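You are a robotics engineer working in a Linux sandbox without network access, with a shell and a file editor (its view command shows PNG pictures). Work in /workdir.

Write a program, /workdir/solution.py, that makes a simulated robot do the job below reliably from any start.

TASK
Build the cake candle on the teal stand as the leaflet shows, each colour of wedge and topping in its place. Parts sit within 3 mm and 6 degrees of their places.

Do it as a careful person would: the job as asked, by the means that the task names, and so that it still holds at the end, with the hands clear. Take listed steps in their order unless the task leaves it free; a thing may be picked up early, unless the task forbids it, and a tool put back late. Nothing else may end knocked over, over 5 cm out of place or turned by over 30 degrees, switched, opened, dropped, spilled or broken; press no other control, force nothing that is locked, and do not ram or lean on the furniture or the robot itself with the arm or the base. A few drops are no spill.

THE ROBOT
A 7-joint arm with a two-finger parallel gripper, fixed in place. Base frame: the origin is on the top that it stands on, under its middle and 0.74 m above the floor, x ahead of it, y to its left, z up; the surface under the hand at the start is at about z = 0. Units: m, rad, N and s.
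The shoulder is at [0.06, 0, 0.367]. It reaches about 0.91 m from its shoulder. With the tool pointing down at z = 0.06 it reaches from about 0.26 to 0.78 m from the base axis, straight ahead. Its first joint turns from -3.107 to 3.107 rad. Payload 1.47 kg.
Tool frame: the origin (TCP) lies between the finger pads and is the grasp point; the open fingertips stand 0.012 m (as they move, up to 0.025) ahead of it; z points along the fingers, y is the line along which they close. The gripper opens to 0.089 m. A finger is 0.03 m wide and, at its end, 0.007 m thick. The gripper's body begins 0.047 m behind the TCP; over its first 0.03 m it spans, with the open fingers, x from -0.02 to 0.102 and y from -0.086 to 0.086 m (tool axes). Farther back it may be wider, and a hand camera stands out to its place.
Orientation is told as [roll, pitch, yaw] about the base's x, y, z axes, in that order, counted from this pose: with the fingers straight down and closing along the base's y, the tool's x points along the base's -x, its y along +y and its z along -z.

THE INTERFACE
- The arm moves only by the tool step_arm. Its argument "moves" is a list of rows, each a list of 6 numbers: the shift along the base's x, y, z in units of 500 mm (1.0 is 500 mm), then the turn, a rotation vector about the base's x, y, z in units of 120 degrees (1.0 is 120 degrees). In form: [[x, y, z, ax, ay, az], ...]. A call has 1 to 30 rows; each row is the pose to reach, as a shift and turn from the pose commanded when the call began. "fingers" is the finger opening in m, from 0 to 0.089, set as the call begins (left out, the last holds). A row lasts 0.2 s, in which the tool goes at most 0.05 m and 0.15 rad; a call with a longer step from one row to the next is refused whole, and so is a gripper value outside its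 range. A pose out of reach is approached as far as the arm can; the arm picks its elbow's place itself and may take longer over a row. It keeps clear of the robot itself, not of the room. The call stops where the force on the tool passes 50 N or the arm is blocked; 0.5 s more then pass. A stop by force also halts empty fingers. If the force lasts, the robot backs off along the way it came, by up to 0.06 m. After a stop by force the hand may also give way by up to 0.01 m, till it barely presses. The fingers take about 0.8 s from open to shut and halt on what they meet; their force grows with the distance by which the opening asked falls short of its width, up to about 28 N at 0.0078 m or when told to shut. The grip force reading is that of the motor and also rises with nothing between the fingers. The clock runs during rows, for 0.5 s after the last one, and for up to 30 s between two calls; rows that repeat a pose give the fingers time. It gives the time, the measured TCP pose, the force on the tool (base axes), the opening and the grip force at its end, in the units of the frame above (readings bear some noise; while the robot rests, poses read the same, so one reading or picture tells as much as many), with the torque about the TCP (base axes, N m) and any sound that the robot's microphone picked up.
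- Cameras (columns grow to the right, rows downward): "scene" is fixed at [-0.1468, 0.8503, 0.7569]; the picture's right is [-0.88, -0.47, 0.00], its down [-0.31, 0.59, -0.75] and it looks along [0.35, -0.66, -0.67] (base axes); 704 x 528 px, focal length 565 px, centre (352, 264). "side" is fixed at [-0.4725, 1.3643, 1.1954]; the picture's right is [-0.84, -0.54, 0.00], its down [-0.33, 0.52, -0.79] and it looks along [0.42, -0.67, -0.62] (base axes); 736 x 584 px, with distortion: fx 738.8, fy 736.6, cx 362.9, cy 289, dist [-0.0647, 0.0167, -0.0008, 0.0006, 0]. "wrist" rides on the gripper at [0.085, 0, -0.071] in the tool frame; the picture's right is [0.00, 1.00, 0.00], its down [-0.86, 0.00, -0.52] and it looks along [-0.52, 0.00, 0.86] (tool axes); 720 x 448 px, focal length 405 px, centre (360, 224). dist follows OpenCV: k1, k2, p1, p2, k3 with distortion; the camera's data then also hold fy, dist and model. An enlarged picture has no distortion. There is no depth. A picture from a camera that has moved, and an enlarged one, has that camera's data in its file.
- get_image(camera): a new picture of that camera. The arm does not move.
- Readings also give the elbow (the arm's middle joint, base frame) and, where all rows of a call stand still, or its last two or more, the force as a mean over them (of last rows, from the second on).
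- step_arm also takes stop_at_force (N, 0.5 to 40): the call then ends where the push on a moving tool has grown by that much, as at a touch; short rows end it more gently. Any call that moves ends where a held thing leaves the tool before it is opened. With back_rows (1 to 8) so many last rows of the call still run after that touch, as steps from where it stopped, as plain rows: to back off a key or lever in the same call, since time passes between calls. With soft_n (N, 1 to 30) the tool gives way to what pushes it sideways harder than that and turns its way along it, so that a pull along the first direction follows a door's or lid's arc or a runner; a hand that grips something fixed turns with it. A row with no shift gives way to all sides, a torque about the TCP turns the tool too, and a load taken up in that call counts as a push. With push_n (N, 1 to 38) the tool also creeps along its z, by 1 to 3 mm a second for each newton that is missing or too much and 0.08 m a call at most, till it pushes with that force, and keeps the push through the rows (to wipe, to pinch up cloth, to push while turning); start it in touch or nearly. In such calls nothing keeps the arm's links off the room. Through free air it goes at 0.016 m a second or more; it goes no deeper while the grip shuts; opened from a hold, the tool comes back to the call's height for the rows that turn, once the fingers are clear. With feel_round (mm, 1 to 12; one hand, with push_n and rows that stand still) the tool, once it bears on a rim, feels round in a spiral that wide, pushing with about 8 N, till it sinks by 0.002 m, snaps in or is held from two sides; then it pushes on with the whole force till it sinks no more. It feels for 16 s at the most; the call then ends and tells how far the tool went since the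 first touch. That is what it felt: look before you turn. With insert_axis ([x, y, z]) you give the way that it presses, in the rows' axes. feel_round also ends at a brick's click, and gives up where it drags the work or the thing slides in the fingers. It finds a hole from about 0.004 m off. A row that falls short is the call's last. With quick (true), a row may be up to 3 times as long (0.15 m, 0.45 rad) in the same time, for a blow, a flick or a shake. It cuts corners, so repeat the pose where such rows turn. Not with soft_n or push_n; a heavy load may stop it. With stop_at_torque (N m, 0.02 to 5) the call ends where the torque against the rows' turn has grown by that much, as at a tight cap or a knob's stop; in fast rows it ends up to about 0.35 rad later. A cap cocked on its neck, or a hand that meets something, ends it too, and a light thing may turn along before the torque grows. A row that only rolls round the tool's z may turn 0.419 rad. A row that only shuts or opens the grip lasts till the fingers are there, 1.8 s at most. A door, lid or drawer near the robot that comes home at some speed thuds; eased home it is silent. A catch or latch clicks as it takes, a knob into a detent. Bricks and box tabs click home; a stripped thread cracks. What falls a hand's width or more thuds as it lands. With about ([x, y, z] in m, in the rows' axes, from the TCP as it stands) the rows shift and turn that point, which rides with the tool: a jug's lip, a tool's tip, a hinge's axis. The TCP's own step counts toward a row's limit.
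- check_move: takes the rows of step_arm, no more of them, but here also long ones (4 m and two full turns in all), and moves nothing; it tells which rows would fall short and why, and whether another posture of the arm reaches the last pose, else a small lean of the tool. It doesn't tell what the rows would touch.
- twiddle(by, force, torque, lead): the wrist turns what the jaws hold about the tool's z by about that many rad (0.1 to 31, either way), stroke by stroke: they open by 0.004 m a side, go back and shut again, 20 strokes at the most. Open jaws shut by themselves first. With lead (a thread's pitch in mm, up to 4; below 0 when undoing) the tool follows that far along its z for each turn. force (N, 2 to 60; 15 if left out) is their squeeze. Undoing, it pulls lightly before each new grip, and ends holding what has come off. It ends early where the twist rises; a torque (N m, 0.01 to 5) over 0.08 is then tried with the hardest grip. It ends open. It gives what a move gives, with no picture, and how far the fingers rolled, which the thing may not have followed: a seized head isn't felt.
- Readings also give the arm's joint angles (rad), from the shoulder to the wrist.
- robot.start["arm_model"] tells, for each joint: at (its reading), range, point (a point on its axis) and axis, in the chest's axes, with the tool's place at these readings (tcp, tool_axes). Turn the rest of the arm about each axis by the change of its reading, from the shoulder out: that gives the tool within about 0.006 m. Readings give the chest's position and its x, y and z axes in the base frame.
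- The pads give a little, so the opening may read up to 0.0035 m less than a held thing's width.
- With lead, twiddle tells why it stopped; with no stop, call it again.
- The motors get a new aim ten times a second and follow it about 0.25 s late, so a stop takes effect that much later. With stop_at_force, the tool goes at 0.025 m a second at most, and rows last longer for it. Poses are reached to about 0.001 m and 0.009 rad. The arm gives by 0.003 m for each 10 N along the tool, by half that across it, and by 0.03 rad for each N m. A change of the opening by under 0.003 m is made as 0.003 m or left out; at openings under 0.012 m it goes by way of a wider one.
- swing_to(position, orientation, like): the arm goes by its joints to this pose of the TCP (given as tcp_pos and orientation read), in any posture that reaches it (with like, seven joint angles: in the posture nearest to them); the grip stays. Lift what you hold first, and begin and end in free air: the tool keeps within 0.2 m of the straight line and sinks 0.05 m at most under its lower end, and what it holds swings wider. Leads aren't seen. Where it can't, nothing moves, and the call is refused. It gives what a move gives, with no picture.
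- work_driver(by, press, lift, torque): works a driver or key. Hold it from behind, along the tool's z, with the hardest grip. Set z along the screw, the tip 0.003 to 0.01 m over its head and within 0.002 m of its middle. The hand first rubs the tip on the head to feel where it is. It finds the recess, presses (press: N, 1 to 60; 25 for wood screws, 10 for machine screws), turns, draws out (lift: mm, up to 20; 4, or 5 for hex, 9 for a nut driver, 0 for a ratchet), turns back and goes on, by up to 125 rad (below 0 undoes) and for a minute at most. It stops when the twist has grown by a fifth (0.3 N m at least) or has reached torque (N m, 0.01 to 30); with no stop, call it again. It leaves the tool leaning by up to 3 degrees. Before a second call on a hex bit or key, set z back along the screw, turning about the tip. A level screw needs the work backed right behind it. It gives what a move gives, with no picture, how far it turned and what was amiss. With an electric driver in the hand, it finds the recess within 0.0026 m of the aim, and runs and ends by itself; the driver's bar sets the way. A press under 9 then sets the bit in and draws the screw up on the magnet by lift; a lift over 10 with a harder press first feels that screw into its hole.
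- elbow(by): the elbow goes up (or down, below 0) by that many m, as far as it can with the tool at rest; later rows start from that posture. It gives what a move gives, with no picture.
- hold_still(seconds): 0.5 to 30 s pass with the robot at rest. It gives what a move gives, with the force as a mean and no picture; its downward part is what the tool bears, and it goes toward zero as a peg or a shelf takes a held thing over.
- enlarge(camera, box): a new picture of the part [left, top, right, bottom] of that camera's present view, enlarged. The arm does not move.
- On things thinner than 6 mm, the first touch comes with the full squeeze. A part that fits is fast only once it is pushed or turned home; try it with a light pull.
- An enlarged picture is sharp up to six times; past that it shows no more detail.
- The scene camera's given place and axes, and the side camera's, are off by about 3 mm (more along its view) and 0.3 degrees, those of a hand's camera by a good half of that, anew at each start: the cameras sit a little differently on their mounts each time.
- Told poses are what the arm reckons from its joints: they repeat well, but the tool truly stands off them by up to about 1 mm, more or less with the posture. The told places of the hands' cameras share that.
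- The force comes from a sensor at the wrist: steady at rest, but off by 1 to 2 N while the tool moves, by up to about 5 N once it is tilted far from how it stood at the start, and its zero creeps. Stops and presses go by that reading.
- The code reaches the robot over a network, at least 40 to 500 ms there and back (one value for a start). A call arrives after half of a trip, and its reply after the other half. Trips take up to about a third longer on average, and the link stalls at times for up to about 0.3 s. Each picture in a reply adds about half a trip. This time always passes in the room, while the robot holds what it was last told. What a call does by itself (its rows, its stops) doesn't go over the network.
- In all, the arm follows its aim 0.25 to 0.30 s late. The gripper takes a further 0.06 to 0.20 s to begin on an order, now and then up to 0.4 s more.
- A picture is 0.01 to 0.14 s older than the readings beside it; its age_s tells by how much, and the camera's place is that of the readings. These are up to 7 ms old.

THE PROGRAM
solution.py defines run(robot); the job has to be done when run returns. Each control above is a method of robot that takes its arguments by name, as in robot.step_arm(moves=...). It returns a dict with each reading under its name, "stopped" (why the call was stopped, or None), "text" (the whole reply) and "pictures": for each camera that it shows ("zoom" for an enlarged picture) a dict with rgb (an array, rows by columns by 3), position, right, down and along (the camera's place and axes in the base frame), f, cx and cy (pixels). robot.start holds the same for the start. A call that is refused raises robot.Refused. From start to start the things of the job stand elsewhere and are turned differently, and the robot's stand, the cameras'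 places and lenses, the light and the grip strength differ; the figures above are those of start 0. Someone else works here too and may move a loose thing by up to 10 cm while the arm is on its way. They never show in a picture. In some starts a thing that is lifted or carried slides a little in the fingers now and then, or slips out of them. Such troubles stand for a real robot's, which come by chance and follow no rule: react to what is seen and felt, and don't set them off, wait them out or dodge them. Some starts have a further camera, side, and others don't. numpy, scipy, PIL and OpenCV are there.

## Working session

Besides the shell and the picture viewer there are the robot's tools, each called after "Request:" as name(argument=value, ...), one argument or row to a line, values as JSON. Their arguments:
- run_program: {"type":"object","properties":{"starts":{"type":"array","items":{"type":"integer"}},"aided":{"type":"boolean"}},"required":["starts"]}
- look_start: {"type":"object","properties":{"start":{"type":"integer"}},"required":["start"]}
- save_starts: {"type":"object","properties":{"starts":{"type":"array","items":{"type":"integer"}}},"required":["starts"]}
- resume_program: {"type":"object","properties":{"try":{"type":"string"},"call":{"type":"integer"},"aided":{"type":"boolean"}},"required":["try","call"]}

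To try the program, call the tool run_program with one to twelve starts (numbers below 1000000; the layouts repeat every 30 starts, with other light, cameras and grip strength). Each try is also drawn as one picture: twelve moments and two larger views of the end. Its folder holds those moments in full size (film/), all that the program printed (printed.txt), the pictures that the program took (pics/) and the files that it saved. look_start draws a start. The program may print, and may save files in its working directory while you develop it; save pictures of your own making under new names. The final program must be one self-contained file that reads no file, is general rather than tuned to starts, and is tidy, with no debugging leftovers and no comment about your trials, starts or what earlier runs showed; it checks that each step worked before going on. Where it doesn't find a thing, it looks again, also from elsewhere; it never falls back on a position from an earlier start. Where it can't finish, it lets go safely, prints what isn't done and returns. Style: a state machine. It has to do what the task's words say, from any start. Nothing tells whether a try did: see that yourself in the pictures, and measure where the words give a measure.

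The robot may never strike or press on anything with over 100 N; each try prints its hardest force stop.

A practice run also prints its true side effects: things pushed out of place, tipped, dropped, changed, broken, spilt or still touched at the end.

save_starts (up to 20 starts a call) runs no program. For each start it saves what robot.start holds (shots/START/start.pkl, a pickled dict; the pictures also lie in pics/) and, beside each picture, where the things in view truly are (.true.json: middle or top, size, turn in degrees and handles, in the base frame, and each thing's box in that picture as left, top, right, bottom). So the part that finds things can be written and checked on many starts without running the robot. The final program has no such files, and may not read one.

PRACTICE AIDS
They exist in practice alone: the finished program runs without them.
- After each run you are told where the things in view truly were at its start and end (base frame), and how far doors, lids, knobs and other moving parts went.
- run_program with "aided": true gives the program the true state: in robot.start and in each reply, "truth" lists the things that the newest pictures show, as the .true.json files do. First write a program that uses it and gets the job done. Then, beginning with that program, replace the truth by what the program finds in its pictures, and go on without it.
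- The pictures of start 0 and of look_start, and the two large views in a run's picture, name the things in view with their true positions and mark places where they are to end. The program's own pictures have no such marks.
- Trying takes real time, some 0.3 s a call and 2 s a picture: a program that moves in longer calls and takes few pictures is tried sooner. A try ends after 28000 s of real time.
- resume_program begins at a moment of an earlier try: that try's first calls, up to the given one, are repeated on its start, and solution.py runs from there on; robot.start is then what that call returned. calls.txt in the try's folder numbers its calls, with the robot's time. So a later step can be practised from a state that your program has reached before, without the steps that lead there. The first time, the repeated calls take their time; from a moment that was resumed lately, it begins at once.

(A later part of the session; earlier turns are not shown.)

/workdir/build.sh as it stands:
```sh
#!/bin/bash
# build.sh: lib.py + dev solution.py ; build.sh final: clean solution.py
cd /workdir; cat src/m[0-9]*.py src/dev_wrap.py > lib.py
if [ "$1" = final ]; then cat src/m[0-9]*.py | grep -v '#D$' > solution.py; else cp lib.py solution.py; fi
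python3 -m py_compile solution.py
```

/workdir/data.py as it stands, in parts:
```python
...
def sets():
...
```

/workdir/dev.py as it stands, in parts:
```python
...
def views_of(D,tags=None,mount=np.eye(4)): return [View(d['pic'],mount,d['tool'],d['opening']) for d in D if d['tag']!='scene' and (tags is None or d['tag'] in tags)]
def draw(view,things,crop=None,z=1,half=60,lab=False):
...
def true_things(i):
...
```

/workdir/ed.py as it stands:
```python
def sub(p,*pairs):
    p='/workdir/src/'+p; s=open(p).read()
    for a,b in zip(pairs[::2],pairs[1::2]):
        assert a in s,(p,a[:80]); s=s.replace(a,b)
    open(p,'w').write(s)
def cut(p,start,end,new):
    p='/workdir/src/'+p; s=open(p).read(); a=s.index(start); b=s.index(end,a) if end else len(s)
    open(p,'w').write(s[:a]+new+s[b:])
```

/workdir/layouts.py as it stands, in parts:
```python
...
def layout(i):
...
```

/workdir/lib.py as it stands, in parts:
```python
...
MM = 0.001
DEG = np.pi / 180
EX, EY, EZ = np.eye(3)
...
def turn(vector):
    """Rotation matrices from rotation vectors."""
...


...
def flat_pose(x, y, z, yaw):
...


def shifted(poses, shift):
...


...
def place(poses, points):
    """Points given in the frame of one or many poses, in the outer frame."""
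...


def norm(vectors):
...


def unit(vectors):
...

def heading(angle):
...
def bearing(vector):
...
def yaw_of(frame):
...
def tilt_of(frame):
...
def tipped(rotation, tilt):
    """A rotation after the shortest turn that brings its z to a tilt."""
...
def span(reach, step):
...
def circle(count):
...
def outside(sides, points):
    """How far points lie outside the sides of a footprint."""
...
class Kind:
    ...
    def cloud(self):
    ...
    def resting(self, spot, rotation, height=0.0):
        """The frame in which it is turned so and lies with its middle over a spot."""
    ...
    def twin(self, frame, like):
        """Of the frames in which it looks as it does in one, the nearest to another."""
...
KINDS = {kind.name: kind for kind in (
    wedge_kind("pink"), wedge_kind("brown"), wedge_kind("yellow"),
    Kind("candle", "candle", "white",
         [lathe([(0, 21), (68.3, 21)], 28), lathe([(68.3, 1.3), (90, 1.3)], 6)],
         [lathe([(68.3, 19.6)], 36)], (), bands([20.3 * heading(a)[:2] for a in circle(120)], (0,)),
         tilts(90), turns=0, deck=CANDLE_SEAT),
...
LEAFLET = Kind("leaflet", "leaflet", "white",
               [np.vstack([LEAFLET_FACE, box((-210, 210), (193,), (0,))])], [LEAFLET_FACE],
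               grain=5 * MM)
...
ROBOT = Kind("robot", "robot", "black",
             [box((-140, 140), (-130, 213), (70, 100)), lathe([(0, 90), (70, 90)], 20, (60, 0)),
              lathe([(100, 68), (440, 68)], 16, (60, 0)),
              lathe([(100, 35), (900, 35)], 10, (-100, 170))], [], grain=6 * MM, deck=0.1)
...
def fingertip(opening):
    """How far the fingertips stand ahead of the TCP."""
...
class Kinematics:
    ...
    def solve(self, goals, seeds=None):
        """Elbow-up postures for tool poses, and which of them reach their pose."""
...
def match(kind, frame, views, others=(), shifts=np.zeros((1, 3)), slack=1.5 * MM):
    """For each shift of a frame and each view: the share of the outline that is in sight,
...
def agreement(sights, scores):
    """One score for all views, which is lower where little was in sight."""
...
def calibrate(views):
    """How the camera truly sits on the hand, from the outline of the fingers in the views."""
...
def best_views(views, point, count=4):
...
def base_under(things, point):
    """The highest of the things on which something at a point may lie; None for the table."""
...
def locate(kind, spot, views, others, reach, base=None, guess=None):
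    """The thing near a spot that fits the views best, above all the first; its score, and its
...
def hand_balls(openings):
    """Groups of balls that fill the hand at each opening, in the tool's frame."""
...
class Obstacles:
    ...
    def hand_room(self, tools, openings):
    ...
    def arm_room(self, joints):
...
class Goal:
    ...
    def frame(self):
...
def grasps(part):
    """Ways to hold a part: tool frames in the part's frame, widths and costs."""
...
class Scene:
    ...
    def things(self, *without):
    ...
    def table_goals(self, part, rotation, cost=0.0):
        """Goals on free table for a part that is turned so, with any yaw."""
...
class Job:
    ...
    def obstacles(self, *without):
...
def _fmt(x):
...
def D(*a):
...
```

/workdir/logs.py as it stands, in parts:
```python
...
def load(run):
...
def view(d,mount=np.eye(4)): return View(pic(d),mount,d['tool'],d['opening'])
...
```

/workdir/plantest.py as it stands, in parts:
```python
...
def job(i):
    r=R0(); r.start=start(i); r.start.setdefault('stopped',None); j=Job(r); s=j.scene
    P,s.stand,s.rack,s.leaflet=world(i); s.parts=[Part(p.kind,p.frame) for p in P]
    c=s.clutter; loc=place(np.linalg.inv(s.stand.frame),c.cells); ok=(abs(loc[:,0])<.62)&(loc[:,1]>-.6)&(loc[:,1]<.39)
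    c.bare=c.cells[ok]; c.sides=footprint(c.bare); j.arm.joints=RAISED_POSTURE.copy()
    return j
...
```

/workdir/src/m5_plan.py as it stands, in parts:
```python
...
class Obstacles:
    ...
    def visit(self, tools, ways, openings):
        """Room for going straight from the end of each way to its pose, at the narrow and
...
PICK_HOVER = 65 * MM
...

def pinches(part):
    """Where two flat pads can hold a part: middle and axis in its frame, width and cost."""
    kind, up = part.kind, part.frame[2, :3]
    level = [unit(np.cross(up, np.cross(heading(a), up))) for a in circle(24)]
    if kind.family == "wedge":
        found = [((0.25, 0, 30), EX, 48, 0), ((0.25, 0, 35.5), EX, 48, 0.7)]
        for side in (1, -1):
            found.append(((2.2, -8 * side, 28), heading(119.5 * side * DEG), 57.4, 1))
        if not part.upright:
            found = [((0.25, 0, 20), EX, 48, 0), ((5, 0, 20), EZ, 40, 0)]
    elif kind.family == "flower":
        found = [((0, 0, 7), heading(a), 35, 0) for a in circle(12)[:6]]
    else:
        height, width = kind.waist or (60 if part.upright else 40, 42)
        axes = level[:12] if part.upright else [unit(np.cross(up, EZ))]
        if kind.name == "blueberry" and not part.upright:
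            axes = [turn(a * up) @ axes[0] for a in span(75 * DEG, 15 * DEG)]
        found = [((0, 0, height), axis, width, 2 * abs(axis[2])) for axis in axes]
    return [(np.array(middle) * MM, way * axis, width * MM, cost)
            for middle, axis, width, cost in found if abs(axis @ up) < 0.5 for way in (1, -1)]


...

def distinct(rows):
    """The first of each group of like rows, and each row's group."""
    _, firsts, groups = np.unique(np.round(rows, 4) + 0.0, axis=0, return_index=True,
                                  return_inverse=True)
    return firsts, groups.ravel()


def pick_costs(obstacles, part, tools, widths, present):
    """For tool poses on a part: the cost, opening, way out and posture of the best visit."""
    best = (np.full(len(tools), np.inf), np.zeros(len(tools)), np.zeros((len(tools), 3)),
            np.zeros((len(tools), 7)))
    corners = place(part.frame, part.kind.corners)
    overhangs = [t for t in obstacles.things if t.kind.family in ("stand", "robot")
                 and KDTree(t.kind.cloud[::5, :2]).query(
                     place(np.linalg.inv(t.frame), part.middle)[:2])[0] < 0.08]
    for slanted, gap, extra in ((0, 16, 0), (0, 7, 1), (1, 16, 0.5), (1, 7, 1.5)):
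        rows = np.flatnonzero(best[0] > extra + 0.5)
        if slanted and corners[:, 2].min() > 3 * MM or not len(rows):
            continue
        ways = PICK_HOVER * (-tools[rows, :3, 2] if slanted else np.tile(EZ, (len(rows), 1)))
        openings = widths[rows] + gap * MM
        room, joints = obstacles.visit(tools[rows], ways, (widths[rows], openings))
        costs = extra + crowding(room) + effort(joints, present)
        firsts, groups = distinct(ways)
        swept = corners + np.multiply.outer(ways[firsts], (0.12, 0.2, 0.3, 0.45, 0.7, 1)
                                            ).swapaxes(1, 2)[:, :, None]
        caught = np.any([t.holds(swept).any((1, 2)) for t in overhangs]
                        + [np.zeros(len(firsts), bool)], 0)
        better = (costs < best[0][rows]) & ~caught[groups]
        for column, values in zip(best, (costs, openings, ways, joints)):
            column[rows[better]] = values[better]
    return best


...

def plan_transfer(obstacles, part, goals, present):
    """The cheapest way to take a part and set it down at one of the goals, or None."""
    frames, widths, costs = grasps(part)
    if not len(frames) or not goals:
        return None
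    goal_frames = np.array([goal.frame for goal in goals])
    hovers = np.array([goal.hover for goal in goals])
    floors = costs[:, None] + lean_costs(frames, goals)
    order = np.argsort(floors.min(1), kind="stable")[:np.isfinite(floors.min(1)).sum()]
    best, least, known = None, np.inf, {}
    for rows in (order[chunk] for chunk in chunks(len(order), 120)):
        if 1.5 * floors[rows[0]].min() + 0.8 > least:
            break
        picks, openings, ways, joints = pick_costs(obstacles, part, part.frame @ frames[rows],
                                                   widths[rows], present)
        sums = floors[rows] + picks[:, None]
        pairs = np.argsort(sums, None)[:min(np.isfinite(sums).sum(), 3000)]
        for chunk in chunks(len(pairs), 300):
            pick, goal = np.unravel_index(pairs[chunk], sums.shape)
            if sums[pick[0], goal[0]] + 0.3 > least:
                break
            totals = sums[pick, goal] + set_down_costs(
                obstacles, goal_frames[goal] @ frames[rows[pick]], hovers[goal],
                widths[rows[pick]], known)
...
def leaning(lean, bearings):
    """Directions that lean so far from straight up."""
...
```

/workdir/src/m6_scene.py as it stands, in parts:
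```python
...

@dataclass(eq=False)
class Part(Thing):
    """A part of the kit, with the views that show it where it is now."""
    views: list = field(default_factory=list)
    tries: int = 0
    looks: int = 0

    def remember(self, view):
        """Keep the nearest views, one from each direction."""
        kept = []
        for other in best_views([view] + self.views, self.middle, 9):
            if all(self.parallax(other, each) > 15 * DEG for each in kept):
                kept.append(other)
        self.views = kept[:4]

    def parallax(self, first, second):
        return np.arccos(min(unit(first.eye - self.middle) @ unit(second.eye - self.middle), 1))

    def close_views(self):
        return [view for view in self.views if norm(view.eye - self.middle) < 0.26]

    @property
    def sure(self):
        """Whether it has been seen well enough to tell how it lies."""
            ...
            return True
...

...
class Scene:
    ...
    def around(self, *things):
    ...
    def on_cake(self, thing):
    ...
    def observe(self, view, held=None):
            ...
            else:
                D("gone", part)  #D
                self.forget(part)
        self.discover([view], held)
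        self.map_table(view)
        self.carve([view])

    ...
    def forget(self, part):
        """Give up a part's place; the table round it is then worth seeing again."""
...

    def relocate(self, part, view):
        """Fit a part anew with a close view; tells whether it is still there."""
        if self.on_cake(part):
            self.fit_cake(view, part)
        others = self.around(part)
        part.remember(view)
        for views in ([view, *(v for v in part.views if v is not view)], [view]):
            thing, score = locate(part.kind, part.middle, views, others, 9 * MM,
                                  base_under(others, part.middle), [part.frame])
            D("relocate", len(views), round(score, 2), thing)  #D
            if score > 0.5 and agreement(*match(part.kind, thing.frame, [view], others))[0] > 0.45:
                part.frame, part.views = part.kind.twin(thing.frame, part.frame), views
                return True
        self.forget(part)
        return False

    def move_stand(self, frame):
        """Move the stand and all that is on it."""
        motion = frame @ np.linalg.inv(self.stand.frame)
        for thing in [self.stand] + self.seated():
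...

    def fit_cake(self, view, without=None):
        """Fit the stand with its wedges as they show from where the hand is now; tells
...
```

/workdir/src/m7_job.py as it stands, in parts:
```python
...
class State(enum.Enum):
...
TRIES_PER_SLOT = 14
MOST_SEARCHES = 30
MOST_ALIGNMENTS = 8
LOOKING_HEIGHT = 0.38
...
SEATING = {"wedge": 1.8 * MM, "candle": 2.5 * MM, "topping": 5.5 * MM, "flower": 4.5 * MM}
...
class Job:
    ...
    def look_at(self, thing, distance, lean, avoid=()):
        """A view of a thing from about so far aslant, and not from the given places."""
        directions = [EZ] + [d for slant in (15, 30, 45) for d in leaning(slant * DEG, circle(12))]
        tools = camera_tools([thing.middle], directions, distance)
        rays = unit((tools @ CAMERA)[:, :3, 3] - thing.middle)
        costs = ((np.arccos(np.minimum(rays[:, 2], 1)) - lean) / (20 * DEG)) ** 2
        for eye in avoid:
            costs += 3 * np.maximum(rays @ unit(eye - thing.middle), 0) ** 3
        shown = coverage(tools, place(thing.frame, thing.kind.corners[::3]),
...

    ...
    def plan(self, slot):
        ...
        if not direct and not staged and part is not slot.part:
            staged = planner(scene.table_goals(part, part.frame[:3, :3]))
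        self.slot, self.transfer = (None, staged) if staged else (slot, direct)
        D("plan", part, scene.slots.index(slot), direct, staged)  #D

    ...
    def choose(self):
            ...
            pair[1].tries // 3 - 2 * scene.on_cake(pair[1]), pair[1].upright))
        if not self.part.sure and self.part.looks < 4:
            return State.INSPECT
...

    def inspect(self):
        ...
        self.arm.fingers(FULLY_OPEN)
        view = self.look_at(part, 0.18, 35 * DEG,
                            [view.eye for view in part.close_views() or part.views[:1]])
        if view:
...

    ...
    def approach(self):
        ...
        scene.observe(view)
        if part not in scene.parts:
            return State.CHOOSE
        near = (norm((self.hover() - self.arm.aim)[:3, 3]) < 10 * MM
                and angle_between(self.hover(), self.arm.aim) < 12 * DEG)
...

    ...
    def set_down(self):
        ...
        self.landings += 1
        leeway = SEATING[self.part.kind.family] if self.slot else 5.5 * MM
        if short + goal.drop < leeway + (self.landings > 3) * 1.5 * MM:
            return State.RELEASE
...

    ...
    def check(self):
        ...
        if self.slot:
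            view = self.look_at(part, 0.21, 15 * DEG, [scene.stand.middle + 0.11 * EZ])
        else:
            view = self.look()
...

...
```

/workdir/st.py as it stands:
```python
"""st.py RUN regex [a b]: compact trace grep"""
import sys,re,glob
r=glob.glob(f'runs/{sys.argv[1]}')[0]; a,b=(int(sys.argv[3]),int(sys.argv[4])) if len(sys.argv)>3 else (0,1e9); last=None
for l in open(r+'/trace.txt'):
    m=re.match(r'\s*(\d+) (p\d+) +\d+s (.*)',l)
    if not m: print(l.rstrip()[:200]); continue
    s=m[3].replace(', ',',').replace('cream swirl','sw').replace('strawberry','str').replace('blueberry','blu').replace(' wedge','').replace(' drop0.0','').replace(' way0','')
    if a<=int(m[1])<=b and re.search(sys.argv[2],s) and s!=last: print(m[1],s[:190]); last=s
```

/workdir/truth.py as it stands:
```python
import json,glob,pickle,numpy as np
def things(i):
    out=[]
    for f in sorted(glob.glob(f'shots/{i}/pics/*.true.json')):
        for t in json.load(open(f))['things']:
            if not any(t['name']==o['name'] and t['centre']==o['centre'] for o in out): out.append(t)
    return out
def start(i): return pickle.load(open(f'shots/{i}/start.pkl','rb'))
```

```bash
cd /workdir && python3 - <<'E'
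from ed import *
cut('m6_scene.py','    def relocate(self, part, view):','    def move_stand','''    def relocate(self, part, view):
        """Fit a part anew with a view; tells whether it is still there."""
        if self.on_cake(part):
            self.fit_cake(view, part)
        others = self.around(part)
        part.remember(view)
        earlier = part.close_views() if len(part.close_views()) > 1 else part.views
        for views in ([view, *(v for v in earlier if v is not view)], [view]):
            thing, score, lead = locate(part.kind, part.middle, views, others, 9 * MM,
                                        base_under(others, part.middle), part.frame)
            D("relocate", len(views), round(score, 2), round(lead, 2), thing)  #D
            if score > 0.5 and agreement(*match(part.kind, thing.frame, [view], others))[0] > 0.45:
                part.frame = part.kind.twin(thing.frame, part.frame)
                part.views, part.lead = views, lead
                return True
        self.forget(part)
        return False

''')
cut('m6_scene.py','    @property\n    def sure(self):','@dataclass(eq=False)\nclass Slot','''    def side_on(self, view):
        ray = unit(view.eye - self.middle)
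        return ray[2] < np.cos(35 * DEG) and abs(ray @ self.frame[:3, 2]) < 0.6

    @property
    def sure(self):
        """Whether it has been seen well enough to tell how it lies."""
        if self.upright and self.level < 3 * MM and self.kind.family != "topping":
            return True
        views = self.close_views()
        return (any(self.parallax(*pair) > 35 * DEG for pair in itertools.combinations(views, 2))
                and self.lead > 0.08 and (self.upright or any(map(self.side_on, views))))


''')
sub('m6_scene.py','''    looks: int = 0

    def remember''','''    looks: int = 0
    lead: float = 0.0       # how much better it fits the views than if it lay otherwise

    def remember''',
'''            else:
                D("gone", part)  #D
                self.forget(part)
''','''            else:
                D("gone", part)  #D
                self.relocate(part, view)
''')
E
cat dev.py | head -60; cat > t18.py <<'E'
from plantest import *
j=job(18); s=j.scene
p=max(s.parts,key=lambda p:norm(p.middle)); print(_fmt(p)); j.part=p
ob=j.obstacles(p); frames,widths,costs=grasps(p); tools=p.frame@frames
J,good=ob.kinematics.solve(tools); print(len(tools),good.sum())
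for k in np.flatnonzero(good)[::12]:
    out=[]
    for places,r in hand_balls([widths[k]]):
        c=place(tools[k],places.reshape(-1,3)); d,i=ob.tree.query(c)
        out.append('%d/%d/%d'%((d.min()-r)*1e3,(c[:,2].min()-r)*1e3,(-outside(ob.sides,c).max()-r)*1e3))
    print(round(180-tilt_of(tools[k])/DEG),np.round(tools[k][:3,2],2),np.round(tools[k][:3,0],2),out)
print(s.leaflet.frame, s.stand.frame, ob.sides)
E
./build.sh; python3 t18.py
```

```text
from data import *
from lib import *
import lib, time
PAL=np.array([(150,190,220),(0,110,255),(255,255,255),(0,0,0),(30,50,110),(200,140,255),(0,230,230),(0,0,255),(255,0,0),(200,0,160),(180,180,60),(0,255,0)],np.uint8)
import cv2
def views_of(D,tags=None,mount=np.eye(4)): return [View(d['pic'],mount,d['tool'],d['opening']) for d in D if d['tag']!='scene' and (tags is None or d['tag'] in tags)]
def draw(view,things,crop=None,z=1,half=60,lab=False):
    im=(PAL[view.labels] if lab else view.rgb[:,:,::-1]).copy(); o=np.zeros(2)
    if crop is not None:
        o=np.round(view.project(crop))-half
        im=cv2.warpAffine(im,np.array([[1,0,-o[0]],[0,1,-o[1]]],float),(2*half,2*half))
    im=cv2.resize(im,None,fx=z,fy=z,interpolation=cv2.INTER_CUBIC) if z!=1 else im
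    for t in things:
        for pcs in [t.kind.painted]+[[h] for h in t.kind.holes]:
            for u in view.outline(t.frame,pcs,70 if pcs is t.kind.painted else 12)[1]:
                u=(u-o+.5)*z-.5
                if abs(u).max()<5000: cv2.circle(im,tuple(np.round(u).astype(int).tolist()),1 if z>1 else 0,(0,255,0),-1)
    return im
def true_things(i):
    L=layout(i); out=[]
    for n,p,yaw,tilt,h in L['parts']:
        out.append(Thing(KINDS[n],flat_pose(p[0],p[1],0,yaw) if tilt<5 else KINDS[n].resting(p,turn(yaw*EZ)@turn(tilt*DEG*EY))))
    return out,Thing(STAND,L['stand']),Thing(RACK,L['rack'])
FLAT=freedom([.005*EX,.005*EY],[.1*EZ])Traceback (most recent call last):
  File "/workdir/t18.py", line 3, in <module>
    p=max(s.parts,key=lambda p:norm(p.middle)); print(_fmt(p)); j.part=p
                                                      ^^^^
NameError: name '_fmt' is not defined
```

```bash
cd /workdir && sed -i '1a from lib import _fmt' t18.py && python3 t18.py
```

```text
<yellow wedge [870, -220, 24] t0 y88>
880 84
32 [ 0.53 -0.02 -0.85] [-0.85  0.03 -0.53] ['21/14/83', '21/25/93', '-10/43/104', '9/36/103', '23/84/119', '73/134/146']
60 [ 0.87 -0.03 -0.5 ] [-0.5   0.02 -0.87] ['23/15/79', '19/26/89', '-10/35/108', '-23/-24/141', '24/48/151', '53/71/202']
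45 [ 0.71 -0.02 -0.71] [ 0.71 -0.02  0.71] ['30/17/69', '28/28/80', '-10/43/94', '6/60/63', '19/72/124', '73/111/164']
60 [ 0.87 -0.03 -0.5 ] [ 0.5  -0.02  0.87] ['25/8/76', '21/19/87', '-11/28/106', '4/24/103', '19/41/148', '46/64/200']
45 [ 0.71 -0.02 -0.71] [-0.71  0.02 -0.71] ['27/26/73', '25/37/84', '-10/52/98', '2/20/116', '26/82/128', '80/121/168']
60 [ 0.87 -0.03 -0.5 ] [-0.5   0.02 -0.87] ['19/12/84', '16/22/94', '-9/32/113', '-22/-27/146', '25/45/156', '50/68/205']
45 [ 0.71 -0.02 -0.71] [ 0.71 -0.02  0.71] ['23/12/79', '21/23/90', '-8/38/105', '8/55/74', '23/67/135', '77/106/175']
[[ 0.70710678  0.70710678  0.          0.6495739 ]
 [-0.70710678  0.70710678  0.         -0.04371037]
 [ 0.          0.          1.          0.        ]
 [ 0.          0.          0.          1.        ]] [[ 0.70710678  0.70710678  0.          0.488     ]
 [-0.70710678  0.70710678  0.         -0.177     ]
 [ 0.          0.          1.          0.        ]
 [ 0.          0.          0.          1.        ]] [[-0.56167582  0.8273574  -0.25486174]
 [ 1.         -0.         -0.96      ]
 [ 0.70710678  0.70710678 -0.60245498]
 [ 0.70710678 -0.70710678 -1.08611602]
 [-0.         -1.         -0.96      ]
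 [-1.          0.         -0.36      ]
 [-0.85892728  0.51209757 -0.2293266 ]
 [ 0.70710678  0.70710678 -0.61841021]]
```

```bash
cd /workdir && cat data.py layouts.py logs.py | head -120; grep -h survey runs/011_start78/trace.txt | tail -2 | cut -c1-250
```

```text
import pickle,glob
from layouts import *
from mont import mont
def sets():
    for f in sorted(glob.glob('runs/00[78]*/data.pkl')):
        i,D=pickle.load(open(f,'rb')); yield i,D
from truth import *
import sys
sys.path.insert(0,'src')
from m1_shapes import *
NAME={'pink wax cake wedge':'pink wedge','brown wax cake wedge':'brown wedge','yellow wax cake wedge':'yellow wedge','wax strawberry':'strawberry','wax blueberry':'blueberry','wax cream swirl':'cream swirl','cream centre candle':'candle','purple wax flower':'flower'}
def layout(i):
    T=things(i%30); out={'parts':[]}
    for t in T:
        if t['name'] in NAME: out['parts'].append((NAME[t['name']],np.array(t['centre']),t['yaw']*DEG,t['tilt'],t['size'][2]))
        elif 'stand' in t['name']: out['stand']=flat_pose(*t['centre'][:2],0,t['yaw']*DEG)
        elif 'rack' in t['name']: out['rack']=flat_pose(*t['centre'][:2],0,t['yaw']*DEG)
        elif 'leaflet' in t['name']: out['leaflet']=flat_pose(*t['centre'][:2],0,t['yaw']*DEG)
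    off=pose((0.2,0.14,0))
    if 'stand' not in out and 'rack' in out: out['stand']=out['rack']@np.linalg.inv(off)
    if 'rack' not in out: out['rack']=out['stand']@off
    return out
from dev import *
from lib import _name,_TRUE
from scipy.spatial.transform import Rotation
def load(run):
    log=pickle.load(open(f'runs/{run}/log.pkl','rb')); out=[]; last=log[0][2]
    for n,(name,kw,r) in enumerate(log[1:],1):
        if isinstance(r,str): continue
        if 'tcp_pos' in r: last=r
        for k,p in (r.get('pictures') or {}).items():
            tool=pose(last['tcp_pos'],Rotation.from_euler('xyz',last['orientation']).as_matrix()@TOOL_DOWN)
            out.append(dict(n=n,cam=k,raw=p,tool=tool,opening=last['opening'],truth=r.get('truth') or [],grip=last['grasp_force']))
    return out
def pic(d): return {**d['raw'],'rgb':cv2.imdecode(d['raw']['rgb'],1)}
def view(d,mount=np.eye(4)): return View(pic(d),mount,d['tool'],d['opening'])
def mount_of(P): return calibrate([view(d) for d in P[:8]])
def tthings(d):
    out=[]
    for t in d['truth']:
        n=_name(t)
        if n is None: continue
        kind={'stand':STAND,'rack':RACK,'leaflet':LEAFLET}.get(n) or KINDS[n]
        f=flat_pose(*t['centre'],t['yaw']*DEG)@pose(-(kind.corners.min(0)+kind.corners.max(0))/2)
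        if t['tilt']<3:
            lv=np.array([0,.03,.0611,.1]); k=np.argmin(abs(lv-f[2,3]))
            if abs(lv[k]-f[2,3])<.0015: f[2,3]=lv[k]
        th=Thing(kind,f); th.tilt=t['tilt']; out.append(th)
    return out
  23 p8      15s survey [0.15, -0.27, 0.49] <stand [489, -176, 18] t0 y0> <leaflet [720, 28, 132] t0 y-48>
  28 p9      18s survey [0.21, -0.33, 0.49] <stand [489, -176, 18] t0 y0> <leaflet [720, 28, 133] t0 y-48>
```

```bash
cd /workdir && cat > lying.py <<'E'
from dev import *
from lib import _fmt
import pickle
out={}
for i,D in sets():
    V=views_of(D); M=calibrate(V[:8]); V=views_of(D,mount=M)
    P,S,R=true_things(i)
    for k,(n,p,yaw,tilt,h) in enumerate(layout(i)['parts']):
        if tilt<5: continue
        near=best_views(V,p,4); others=[t for t in P if t is not P[k] and t.upright]+[S,R]
        th,score,lead=locate(KINDS[n],p,near,others,6*MM,None,P[k].frame)
        print(i%30,n,'truth t%d y%d'%(tilt,yaw/DEG),_fmt(th),np.round(p*1e3),'%.2f %.2f'%(score,lead),[round(norm(v.eye-p),2) for v in near],flush=True)
        out[i%30,k]=th.frame
pickle.dump(out,open('tmp/lying.pkl','wb'))
E
python3 lying.py; python3 - <<'E'
import sys; sys.path.insert(0,'/workdir')
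from layouts import *
for i in (3,6):
    for n,p,yaw,tilt,h in layout(i)['parts']:
        if tilt>5: print(i,n,p,yaw/DEG,tilt)
E
python3 st.py 011_start66 'relocate.*(str|sw|blu)' | head -20
```

```text
1 strawberry truth t122 y-89 <strawberry [354, 271, 13] t122 y-179> [355. 271.  12.] 0.93 0.27 [np.float64(0.22), np.float64(0.23), np.float64(0.25), np.float64(0.28)]
1 cream swirl truth t128 y-70 <cream swirl [463, 154, 16] t0 y-0> [466. 153.  11.] 0.60 0.02 [np.float64(0.51)]
5 strawberry truth t122 y59 <strawberry [323, -266, 13] t122 y-11> [ 322. -267.   12.] 0.96 0.30 [np.float64(0.23), np.float64(0.5), np.float64(0.63), np.float64(0.63)]
5 cream swirl truth t128 y-72 <cream swirl [481, -107, 11] t128 y-27> [ 480. -107.   11.] 0.46 0.01 [np.float64(0.36), np.float64(0.38), np.float64(0.38), np.float64(0.53)]
7 cream swirl truth t128 y-121 <cream swirl [390, -203, 11] t128 y-96> [ 390. -203.   11.] 0.68 0.06 [np.float64(0.31), np.float64(0.5), np.float64(0.59), np.float64(0.59)]
10 blueberry truth t82 y12 <blueberry [363, -104, 10] t82 y-54> [ 363. -103.    9.] 0.94 0.05 [np.float64(0.22), np.float64(0.22), np.float64(0.3), np.float64(0.34)]
14 strawberry truth t122 y-58 <strawberry [248, -419, 13] t122 y-90> [ 246. -420.   12.] 0.93 0.17 [np.float64(0.52), np.float64(0.55), np.float64(0.55), np.float64(0.55)]
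16 blueberry truth t127 y-103 <blueberry [342, 91, 13] t127 y-36> [342.  91.  12.] 0.91 0.03 [np.float64(0.21), np.float64(0.44), np.float64(0.49), np.float64(0.57)]
16 strawberry truth t122 y85 <strawberry [465, 154, 13] t122 y-16> [465. 155.  12.] 0.94 0.19 [np.float64(0.44), np.float64(0.51)]
18 blueberry truth t82 y-51 <blueberry [569, -176, 13] t127 y39> [ 570. -177.    9.] 0.86 0.00 [np.float64(0.22), np.float64(0.25), np.float64(0.27), np.float64(0.28)]
19 strawberry truth t122 y-55 <strawberry [421, -16, 13] t122 y158> [421. -15.  12.] 0.80 0.28 [np.float64(0.21), np.float64(0.22), np.float64(0.41), np.float64(0.49)]
24 cream swirl truth t53 y171 <cream swirl [302, -239, 12] t53 y98> [ 303. -240.   12.] 0.63 0.03 [np.float64(0.22), np.float64(0.49), np.float64(0.55)]
24 strawberry truth t122 y167 <strawberry [455, -52, 13] t122 y135> [455. -52.  12.] 0.96 0.34 [np.float64(0.22), np.float64(0.25), np.float64(0.28), np.float64(0.3)]
3 strawberry [0.503 0.071 0.012] -13.0 122
6 blueberry [0.271 0.267 0.009] -93.0 82
169 relocate 4 0.94 <blu [271,267,10] t82 y-3 ERR [-0.0,0.3,0.6] t82>
189 relocate 1 0.93 <blu [246,385,76] t1 y121 ERR [-0.4,1.0,2.1] t0>
192 relocate 4 0.97 <str [235,256,18] t0 y-1 ERR [-0.0,0.5,-0.5] t0>
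206 relocate 1 0.93 <str [167,430,82] t25 y180 ERR [-1.7,-0.0,2.5] t0>
209 relocate 2 0.75 <str [169,430,80] t0 y-1 ERR [-0.0,-0.1,0.8] t0>
213 relocate 4 0.73 <sw [405,95,16] t0 y1 ERR [-0.3,0.1,-0.5] t0>
216 relocate 4 0.67 <sw [405,95,16] t0 y3 ERR [0.3,-0.5,-0.5] t0>
230 relocate 1 0.93 <sw [194,385,87] t0 y2 ERR [-0.2,-1.0,9.5] t0>
234 relocate 2 0.75 <sw [195,388,81] t25 y90 ERR [1.4,2.1,3.3] t0>
237 relocate 3 0.85 <sw [195,388,81] t25 y-123 ERR [0.5,2.0,3.1] t0>
293 relocate 1 0.15 <sw [11,461,11] t128 y41 ERR [11.2,1.4,-0.1] t128>
296 relocate 2 0.88 <sw [0,461,11] t128 y-160 ERR [-0.0,0.5,-0.1] t128>
299 relocate 2 0.87 <sw [0,460,11] t128 y-162 ERR [-0.0,-0.2,-0.1] t128>
316 relocate 1 0.90 <sw [55,523,11] t128 y137 ERR [0.2,-0.2,-0.1] t128>
322 relocate 4 0.62 <sw [475,179,16] t0 y2 ERR [-0.5,0.7,-0.5] t0>
325 relocate 4 0.65 <sw [475,179,16] t0 y1 ERR [-0.1,0.7,-0.5] t0>
341 relocate 1 0.93 <sw [194,385,87] t0 y-1 ERR [-0.8,-1.3,9.4] t0>
345 relocate 2 0.71 <sw [195,388,81] t25 y90 ERR [0.4,1.7,3.2] t0>
348 relocate 3 0.73 <sw [195,388,81] t25 y93 ERR [-0.3,2.2,2.9] t0>
403 relocate 1 0.18 <sw [23,375,11] t128 y114 ERR [5.9,12.8,-0.1] t128>
```

```bash
cd /workdir && python3 - <<'E'
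from ed import *
import re
s=open('plantest.py').read()
s=s.replace("    c=s.clutter; loc","""    import pickle; LY=pickle.load(open('tmp/lying.pkl','rb'))
    for k,p in enumerate(s.parts):
        if (i,k) in LY and not p.upright and tilt_of(LY[i,k])>.5: p.frame=p.kind.resting(place(LY[i,k],p.kind.middle),tipped(LY[i,k][:3,:3],tilt_of(p.frame)))
    if i==18: s.leaflet.frame=flat_pose(.648,-.037,0,-48*DEG)
    c=s.clutter; loc""")
open('plantest.py','w').write(s)
E
cat > look1.py <<'E'
from dev import *
from plantest import job
import pickle
T=[]
for run,i,p in (('008_start54',24,(.303,-.24,.012)),('008_start48',18,(.57,-.177,.009)),('008_start49',19,(.421,-.015,.012)),('008_start40',10,(.363,-.103,.009))):
    _,D=pickle.load(open(f'runs/{run}/data.pkl','rb')); V=views_of(D); M=calibrate(V[:8]); V=views_of(D,mount=M); p=np.array(p)
    s=job(i).scene; near=[t for t in s.things() if norm(t.middle-p)<.2 and t.kind not in (ROBOT,LEAFLET)]
    row=[draw(v,near,p,3,50) for v in best_views(V,p,3)]
    T.append(np.hstack((row+[np.zeros_like(row[0])]*3)[:3]))
cv2.imwrite('tmp/a.png',np.vstack(T))
E
rm -f tmp/a.png; python3 look1.py
```

```text
(no output)
```

View /workdir/tmp/a.png

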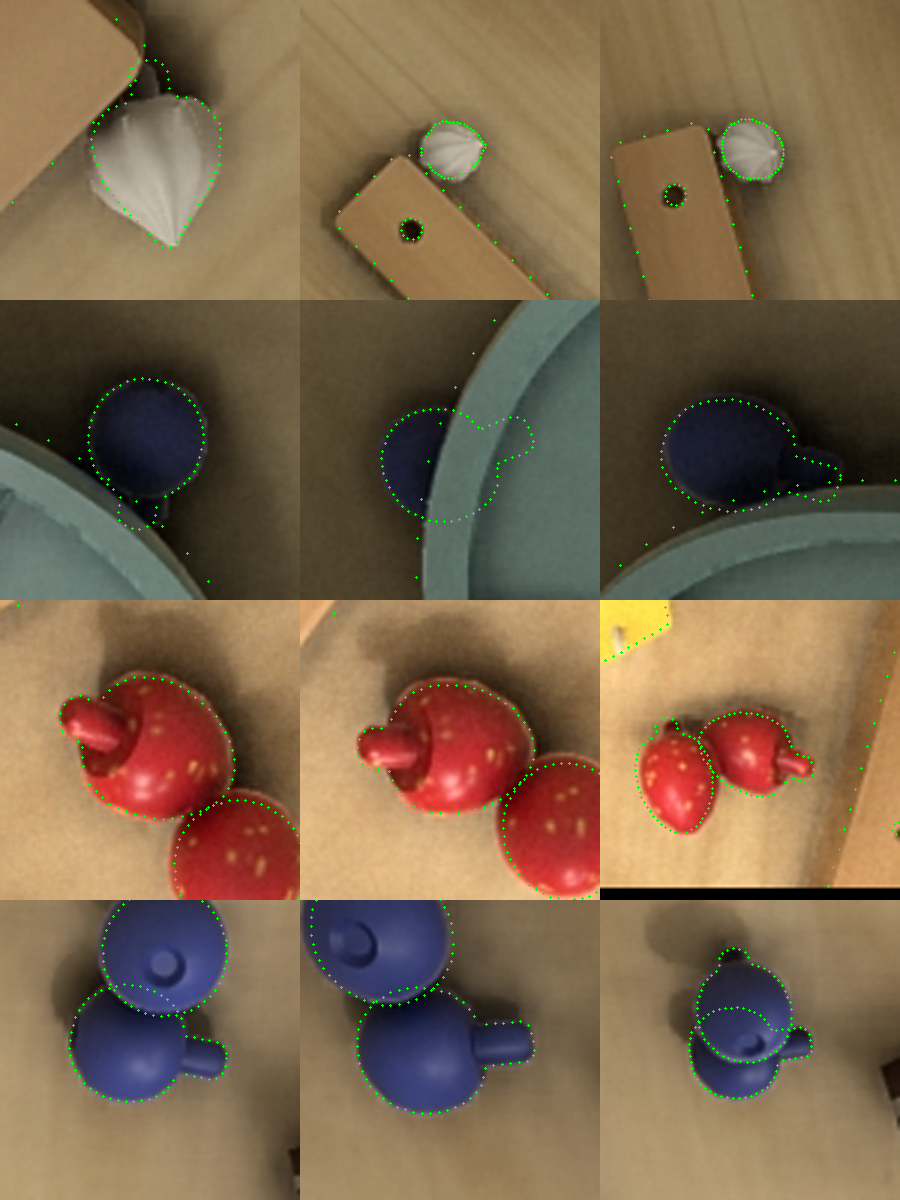

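```bash
cd /workdir && python3 - <<'E'
from ed import *
cut('m5_plan.py','def pinches(part):','def distinct(rows):','''def level_axes(part):
    """Level directions through half a turn, in a part's frame."""
    return [heading(yaw_of(part.frame) + a) @ part.frame[:3, :3] for a in circle(24)[:12]]


def pinches(part):
    """Where two flat pads hold a part just as it lies: middle and axis in its frame, width
    and cost."""
    kind, up = part.kind, part.frame[2, :3]
    if kind.family == "wedge":
        found = [((0.25, 0, 30), EX, 48, 0), ((0.25, 0, 35.5), EX, 48, 0.7)]
        for side in (1, -1):
            found.append(((2.2, -8 * side, 28), heading(119.5 * side * DEG), 57.4, 1))
        if not part.upright:
            found = [((0.25, 0, 20), EX, 48, 0), ((5, 0, 20), EZ, 40, 0)]
    elif kind.family == "flower":
        found = [((0, 0, 7), heading(a), 35, 0) for a in circle(12)[:6]]
    else:
        height, width = kind.waist or (60 if part.upright else 40, 42)
        axes = level_axes(part) if part.upright else [unit(np.cross(up, EZ))]
        if kind.name == "blueberry" and not part.upright:
            axes = [turn(a * up) @ axes[0] for a in span(75 * DEG, 15 * DEG)]
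        found = [((0, 0, height), axis, width, 2 * abs(axis[2])) for axis in axes]
    return [(np.array(middle) * MM, axis, width * MM, cost)
            for middle, axis, width, cost in found if abs(axis @ up) < 0.5]


def rough_pinches(part):
    """Like pinches, but anywhere that friction holds the part, which may turn a little."""
    points, up = part.kind.cloud, part.frame[2, :3]
    found = []
    for axis in level_axes(part):
        along = points @ axis
        sides = points[along > along.max() - 0.5 * MM], points[along < along.min() + 0.5 * MM]
        first, second = (side.mean(0) for side in sides)
        skew = np.arccos(min(unit(first - second) @ axis, 1))
        middle = (first + second) / 2
        middle += max(min((side @ up).max() for side in sides) - 10 * MM - middle @ up, 0) * up
        if skew < 22 * DEG and np.ptp(along) < 70 * MM:
            found.append((middle, axis, np.ptp(along), (skew / (12 * DEG)) ** 2))
    return found


def grasps(part, rough):
    """Ways to hold a part: tool frames in the part's frame, widths and costs."""
    depths = {"wedge": ((10, 0), (4.5, 0.6)), "candle": ((10, 0),), "flower": ((4, 0),),
              "topping": ((7.5, 0), (6, 0.2), (4.5, 0.9))}[part.kind.family]
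    leans = np.array([0, 10, 20, 32, 45, 60] + rough * [5, 15, 26, 38]) * DEG
    options = [(way * lean, across * MM, depth * MM,
                cost + (lean / (30 * DEG)) ** 2 + 0.6 * (across / 6) ** 2)
               for lean in leans for way in ((1, -1) if lean else (1,))
               for across in [0, -5, 5, -10, 10] + rough * [-11.5, 11.5] for depth, cost in depths]
    lean, across, depth, costs = np.array(options).T
    found = []
    for (middle, line, width, cost), way in itertools.product(
            pinches(part) + (rough_pinches(part) if rough else []), (1, -1)):
        axis = way * line
        down = unit(np.cross(axis, np.cross(axis, part.frame[2, :3])))
        frames = np.tile(np.eye(4), (len(options), 1, 1))
        frames[:, :3, :3] = np.c_[np.cross(axis, down), axis, down] @ turn(lean[:, None] * EY)
        frames[:, :3, 3] = (middle - across[:, None] * frames[:, :3, 0]
                            - (fingertip(width) - depth)[:, None] * frames[:, :3, 2])
        corners = place(np.linalg.inv(frames), part.kind.corners)
        on_pad = (np.abs(corners[..., 0]) < 16 * MM) & (corners[..., 2] < fingertip(width))
        fits = ~np.any(on_pad & (np.abs(corners[..., 1]) > width / 2 + MM)
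                       | (corners[..., 2] < -42 * MM), 1)
        found.append((frames[fits], np.full(fits.sum(), width), costs[fits] + cost))
    return [np.concatenate(column) for column in zip(*found)] if found else [np.zeros(0)] * 3


''')
cut('m5_plan.py','def pick_costs(','        openings = widths[rows] + gap','''def pick_costs(obstacles, part, tools, widths, present, rough):
    """For tool poses on a part: the cost, opening, way out and posture of the best visit."""
    best = (np.full(len(tools), np.inf), np.zeros(len(tools)), np.zeros((len(tools), 3)),
            np.zeros((len(tools), 7)))
    corners = place(part.frame, part.kind.corners)
    overhangs = [t for t in obstacles.things if t.kind.family in ("stand", "robot")
                 and KDTree(t.kind.cloud[::5, :2]).query(
                     place(np.linalg.inv(t.frame), part.middle)[:2])[0] < 0.08]
    exits = [(np.tile(EZ, (len(tools), 1)), 0)]
    if part.level < 3 * MM:
        exits.append((-tools[:, :3, 2], 0.5))
        exits += [(unit(0.5 * EZ + way * np.cross(tools[:, :3, 1], EZ)), 1)
                  for way in (1, -1) if rough]
    for (directions, slant_cost), (gap, gap_cost) in itertools.product(exits, ((16, 0), (7, 1))):
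        extra = slant_cost + gap_cost
        rows = np.flatnonzero(best[0] > extra + 0.5)
        if not len(rows):
            continue
        ways = PICK_HOVER * directions[rows]
''')
sub('m5_plan.py','def plan_transfer(obstacles, part, goals, present):','def plan_transfer(obstacles, part, goals, present, rough=False):',
'frames, widths, costs = grasps(part)\n','frames, widths, costs = grasps(part, rough)\n',
'widths[rows], present)\n        sums','widths[rows], present, rough)\n        sums')
sub('m7_job.py','''            staged = planner(scene.table_goals(part, part.frame[:3, :3]))
''','''            staged = planner(scene.table_goals(part, part.frame[:3, :3]), rough=True)
''',
'''        directions = [EZ] + [d for slant in (15, 30, 45) for d in leaning(slant * DEG, circle(12))]
''','''        directions = [EZ] + [direction for slant in (15, 30, 42, 54)
                             for direction in leaning(slant * DEG, circle(12))]
''',
'''        for eye in avoid:
''','''        if not thing.upright:
            costs += 4 * (rays @ thing.frame[:3, 2]) ** 2
        for eye in avoid:
''',
'''        view = self.look_at(part, 0.18, 35 * DEG,
''','''        view = self.look_at(part, 0.18, (35 if part.upright else 50) * DEG,
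''',
'''        if part not in scene.parts:
            return State.CHOOSE
        near''','''        if part not in scene.parts or not part.sure and part.looks < MOST_LOOKS:
            return State.CHOOSE
        near''',
'self.part.looks < 4:','self.part.looks < MOST_LOOKS:',
'MOST_SEARCHES = 30\n','MOST_LOOKS = 4\nMOST_SEARCHES = 30\n',
'''        leeway = SEATING[self.part.kind.family] if self.slot else 5.5 * MM
''','''        leeway = 15 * MM if goal.base is self.scene.robot else SEATING[self.part.kind.family]
''',
'''            view = self.look_at(part, 0.21, 15 * DEG, [scene.stand.middle + 0.11 * EZ])
''','''            view = self.look_at(part, 0.21, (30 if part.kind.waist else 15) * DEG,
                                [scene.stand.middle + 0.11 * EZ])
''')
E
./build.sh; (python3 plantest.py 18 19 10 5 6 > tmp/p1.txt 2>&1 &  python3 plantest.py 24 14 16 7 1 3 > tmp/p2.txt 2>&1; wait); cat tmp/p1.txt tmp/p2.txt
```

```text
18 FAIL yello t0: None 12s
   yello t0: None 11s
   yello t0: None 12s
   yello t0: None 15s
   yello t0: None 17s
   blueb t82: c8.4 pick9 place9 op16 way63 ->robot t82 d0 21s
   blueb t82: c8.3 pick9 place72 op16 way0 ->yello t0 d0 4s
19 ALL yello t0: c8.0 pick32 place31 op16 way0 ->stand t0 d0 1s
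   straw t122: c1.2 pick0 place0 op16 way0 ->robot t122 d0 1s
   straw t122: c9.6 pick10 place44 op16 way0 ->rack t68 d0 1s
   straw t68: c5.4 pick0 place68 op16 way0 ->pink  t0 d0 1s
10 ALL yello t0: c8.1 pick31 place31 op16 way0 ->stand t0 d0 1s
   blueb t82: c1.5 pick0 place0 op16 way0 ->robot t82 d0 2s
   blueb t82: c6.8 pick0 place82 op16 way0 ->yello t0 d0 3s
5 ALL yello t0: c8.1 pick32 place31 op16 way0 ->stand t0 d0 2s
   straw t122: c9.6 pick10 place44 op16 way0 ->rack t68 d0 1s
   straw t68: c5.8 pick0 place68 op16 way0 ->pink  t0 d0 2s
   cream t128: c1.2 pick4 place4 op16 way0 ->robot t128 d0 2s
   cream t128: c10.0 pick9 place65 op16 way0 ->robot t53 d0 1s
   cream t53: c6.0 pick9 place42 op16 way0 ->brown t0 d0 2s
   cream t0: c2.7 pick0 place0 op16 way0 ->brown t0 d0 4s
6 ALL yello t0: c8.2 pick32 place31 op16 way0 ->stand t0 d0 1s
   blueb t82: c0.7 pick0 place0 op16 way0 ->robot t82 d0 11s
   blueb t82: c7.0 pick9 place72 op16 way0 ->yello t0 d0 4s
   cream t0: c3.0 pick0 place0 op16 way0 ->brown t0 d0 3s
   cream t0: c2.2 pick0 place0 op16 way0 ->brown t0 d0 4s
24 FAIL yello t0: c8.3 pick45 place45 op16 way0 ->stand t0 d0 1s
   straw t122: c10.1 pick9 place63 op16 way0 ->rack t68 d0 1s
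   straw t68: c5.4 pick0 place68 op16 way0 ->pink  t0 d0 1s
   cream t53: c2.2 pick0 place0 op15 way0 ->robot t53 d0 3s
   cream t53: c6.0 pick9 place42 op16 way0 ->brown t0 d0 2s
   cream t0: None 26s
   cream t0: None 34s
   cream t0: None 31s
   cream t0: None 28s
   cream t0: None 36s
14 ALL yello t0: c7.8 pick45 place45 op16 way0 ->stand t0 d0 1s
   yello t0: c8.1 pick45 place44 op16 way0 ->stand t0 d0 2s
   straw t122: c2.5 pick10 place10 op16 way0 ->robot t122 d0 3s
   straw t122: c9.4 pick10 place43 op16 way0 ->rack t68 d0 2s
   straw t68: c5.6 pick0 place68 op16 way0 ->pink  t0 d0 2s
   cream t0: c5.2 pick20 place19 op16 way0 ->brown t0 d2 5s
16 ALL yello t0: c8.3 pick32 place31 op16 way0 ->stand t0 d0 2s
   straw t122: c1.7 pick0 place0 op16 way0 ->robot t122 d0 2s
   straw t122: c9.8 pick10 place43 op16 way0 ->rack t68 d0 1s
   straw t68: c5.7 pick0 place68 op16 way0 ->pink  t0 d0 2s
   blueb t127: c11.5 pick9 place35 op16 way0 ->robot t82 d0 2s
   blueb t82: c6.8 pick0 place82 op16 way0 ->yello t0 d0 4s
   cream t0: c5.2 pick20 place20 op16 way0 ->brown t0 d2 7s
7 ALL yello t0: c8.1 pick32 place31 op16 way0 ->stand t0 d0 2s
   cream t128: c9.3 pick20 place54 op16 way0 ->robot t53 d0 1s
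   cream t53: c5.9 pick9 place42 op16 way0 ->brown t0 d0 3s
1 ALL yello t0: c8.3 pick32 place31 op16 way0 ->stand t0 d0 1s
   straw t122: c9.9 pick10 place44 op16 way0 ->rack t68 d0 1s
   straw t68: c5.5 pick0 place68 op16 way0 ->pink  t0 d0 2s
   cream t128: c9.5 pick9 place64 op16 way0 ->robot t53 d0 1s
   cream t53: c6.0 pick9 place43 op16 way0 ->brown t0 d0 3s
3 ALL yello t0: c8.0 pick32 place31 op16 way0 ->stand t0 d0 2s
   straw t122: c14.3 pick45 place9 op6 way0 ->rack t68 d0 1s
   straw t68: c5.5 pick0 place68 op16 way0 ->pink  t0 d0 2s
   cream t0: c5.2 pick19 place20 op16 way0 ->brown t0 d2 4s
```

```bash
cd /workdir && cat > t18.py <<'E'
from plantest import *
from lib import _fmt
j=job(18); s=j.scene
p=max(s.parts,key=lambda p:norm(p.middle)); print(_fmt(p)); j.part=p
print([(np.round(m*1e3).tolist(),round(bearing(p.frame[:3,:3]@a)/DEG),round(w*1e3),round(c,1)) for m,a,w,c in rough_pinches(p)])
ob=j.obstacles(p); frames,widths,costs=grasps(p,True); tools=p.frame@frames
J,good=ob.kinematics.solve(tools); print(len(tools),good.sum())
room=ob.hand_room(tools,widths); ar=ob.arm_room(J)
for k in np.flatnonzero(good)[np.argsort(-room[good])][:200:12]:
    print(round(180-tilt_of(tools[k])/DEG),round(bearing(tools[k][:3,1])/DEG),np.round(tools[k][:3,2],2),np.round(tools[k][:3,0],2),'room %.1f arm %.1f open %.1f'%(room[k]*1e3,ar[k]*1e3,ob.hand_room(tools[k:k+1],widths[k]+.007)[0]*1e3),[bool(ob.kinematics.solve(shifted(tools[k:k+1],w*.065))[1][0]) for w in (EZ,-tools[k][:3,2])],np.round(J[k],2))
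j=job(24); s=j.scene
print([_fmt(p) for p in s.parts if p.kind.family=='topping'],_fmt(s.stand),_fmt(s.leaflet),_fmt(s.rack))
E
python3 t18.py
```

```text
<yellow wedge [870, -220, 24] t0 y88>
[([0.0, 0.0, 30.0], 88, 48, np.float64(0.0)), ([-1.0, 4.0, 30.0], 103, 51, np.float64(1.8)), ([-3.0, 10.0, 30.0], 118, 56, np.float64(1.3)), ([-3.0, 11.0, 30.0], 133, 58, np.float64(0.1)), ([6.0, 6.0, 30.0], 148, 57, np.float64(0.7)), ([16.0, 0.0, 30.0], 163, 64, np.float64(1.4)), ([16.0, -0.0, 30.0], 178, 66, np.float64(0.0)), ([16.0, -0.0, 30.0], -167, 64, np.float64(1.4)), ([6.0, -6.0, 30.0], -152, 57, np.float64(0.6)), ([-3.0, -11.0, 30.0], -137, 58, np.float64(0.1)), ([-3.0, -10.0, 30.0], -122, 56, np.float64(1.6)), ([-1.0, -4.0, 30.0], -107, 51, np.float64(1.8))]
8512 349
60 -77 [ 0.84  0.19 -0.5 ] [0.49 0.11 0.87] room -3.7 arm 15.0 open -4.6 [True, True] [-0.41  1.51  0.22  0.71  1.42  0.39 -1.95]
60 -77 [ 0.84  0.19 -0.5 ] [0.49 0.11 0.87] room -5.5 arm -0.9 open -6.8 [True, True] [-0.42  1.51  0.23  0.73  1.48  0.4  -2.03]
60 -92 [ 0.87 -0.03 -0.5 ] [ 0.5  -0.02  0.87] room -7.5 arm -2.3 open -9.7 [True, True] [-0.6   1.74  0.75  0.79 -0.51 -0.18 -0.48]
45 88 [ 0.71 -0.02 -0.71] [-0.71  0.02 -0.71] room -8.3 arm 15.0 open -9.8 [True, True] [-0.32  1.48  0.15  0.75  0.48  0.18  2.37]
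45 -92 [ 0.71 -0.02 -0.71] [ 0.71 -0.02  0.71] room -9.0 arm 15.0 open -8.9 [True, True] [-0.36  1.44  0.23  0.88  0.52  0.09 -0.88]
60 -92 [ 0.87 -0.03 -0.5 ] [ 0.5  -0.02  0.87] room -9.4 arm 15.0 open -9.2 [True, True] [-0.58  1.71  0.75  0.78 -0.39 -0.16 -0.56]
38 88 [ 0.62 -0.02 -0.79] [-0.79  0.03 -0.62] room -9.6 arm 15.0 open -9.3 [True, True] [-0.31  1.51  0.09  0.7   0.32  0.31  2.56]
60 -92 [ 0.87 -0.03 -0.5 ] [ 0.5  -0.02  0.87] room -9.6 arm 15.0 open -10.5 [True, True] [-0.57  1.71  0.75  0.78 -0.38 -0.15 -0.57]
60 -92 [ 0.87 -0.03 -0.5 ] [ 0.5  -0.02  0.87] room -9.8 arm -3.7 open -10.1 [True, True] [-0.62  1.69  0.65  0.85 -0.65 -0.22 -0.25]
45 -92 [ 0.71 -0.02 -0.71] [ 0.71 -0.02  0.71] room -10.1 arm 15.0 open -10.0 [True, True] [-0.32  1.5   0.16  0.75  0.5   0.16 -0.8 ]
45 -92 [ 0.71 -0.02 -0.71] [ 0.71 -0.02  0.71] room -10.2 arm 15.0 open -9.7 [True, True] [-0.32  1.5   0.15  0.73  0.49  0.17 -0.78]
32 88 [ 0.53 -0.02 -0.85] [-0.85  0.03 -0.53] room -10.3 arm 15.0 open -10.4 [True, True] [-0.3   1.6   0.04  0.46  0.2   0.55  2.72]
38 88 [ 0.62 -0.02 -0.79] [-0.79  0.03 -0.62] room -10.5 arm 15.0 open -9.8 [True, True] [-0.31  1.52  0.08  0.65  0.31  0.34  2.59]
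45 -92 [ 0.71 -0.02 -0.71] [ 0.71 -0.02  0.71] room -10.6 arm 15.0 open -10.1 [True, True] [-0.31  1.51  0.15  0.72  0.49  0.18 -0.78]
45 88 [ 0.71 -0.02 -0.71] [-0.71  0.02 -0.71] room -10.7 arm 15.0 open -11.3 [True, True] [-0.32  1.49  0.17  0.77  0.5   0.15  2.33]
32 -92 [ 0.53 -0.02 -0.85] [ 0.85 -0.03  0.53] room -10.8 arm 15.0 open -11.0 [True, True] [-0.3   1.57  0.04  0.53  0.21  0.52 -0.43]
60 -92 [ 0.87 -0.03 -0.5 ] [ 0.5  -0.02  0.87] room -11.0 arm 10.9 open -10.8 [True, True] [-0.6   1.69  0.69  0.83 -0.54 -0.19 -0.38]
['<strawberry [419, -90, 17] t0 y-94>', '<cream swirl [302, -239, 12] t53 y98>', '<blueberry [279, -51, 14] t0 y38>', '<strawberry [455, -52, 13] t122 y135>', '<cream swirl [510, -282, 16] t0 y-149>', '<blueberry [443, -282, 14] t0 y-32>'] <stand [464, 73, 18] t0 y-135> <leaflet [666, -156, 132] t0 y-135> <rack [422, -167, 9] t0 y-135>
```

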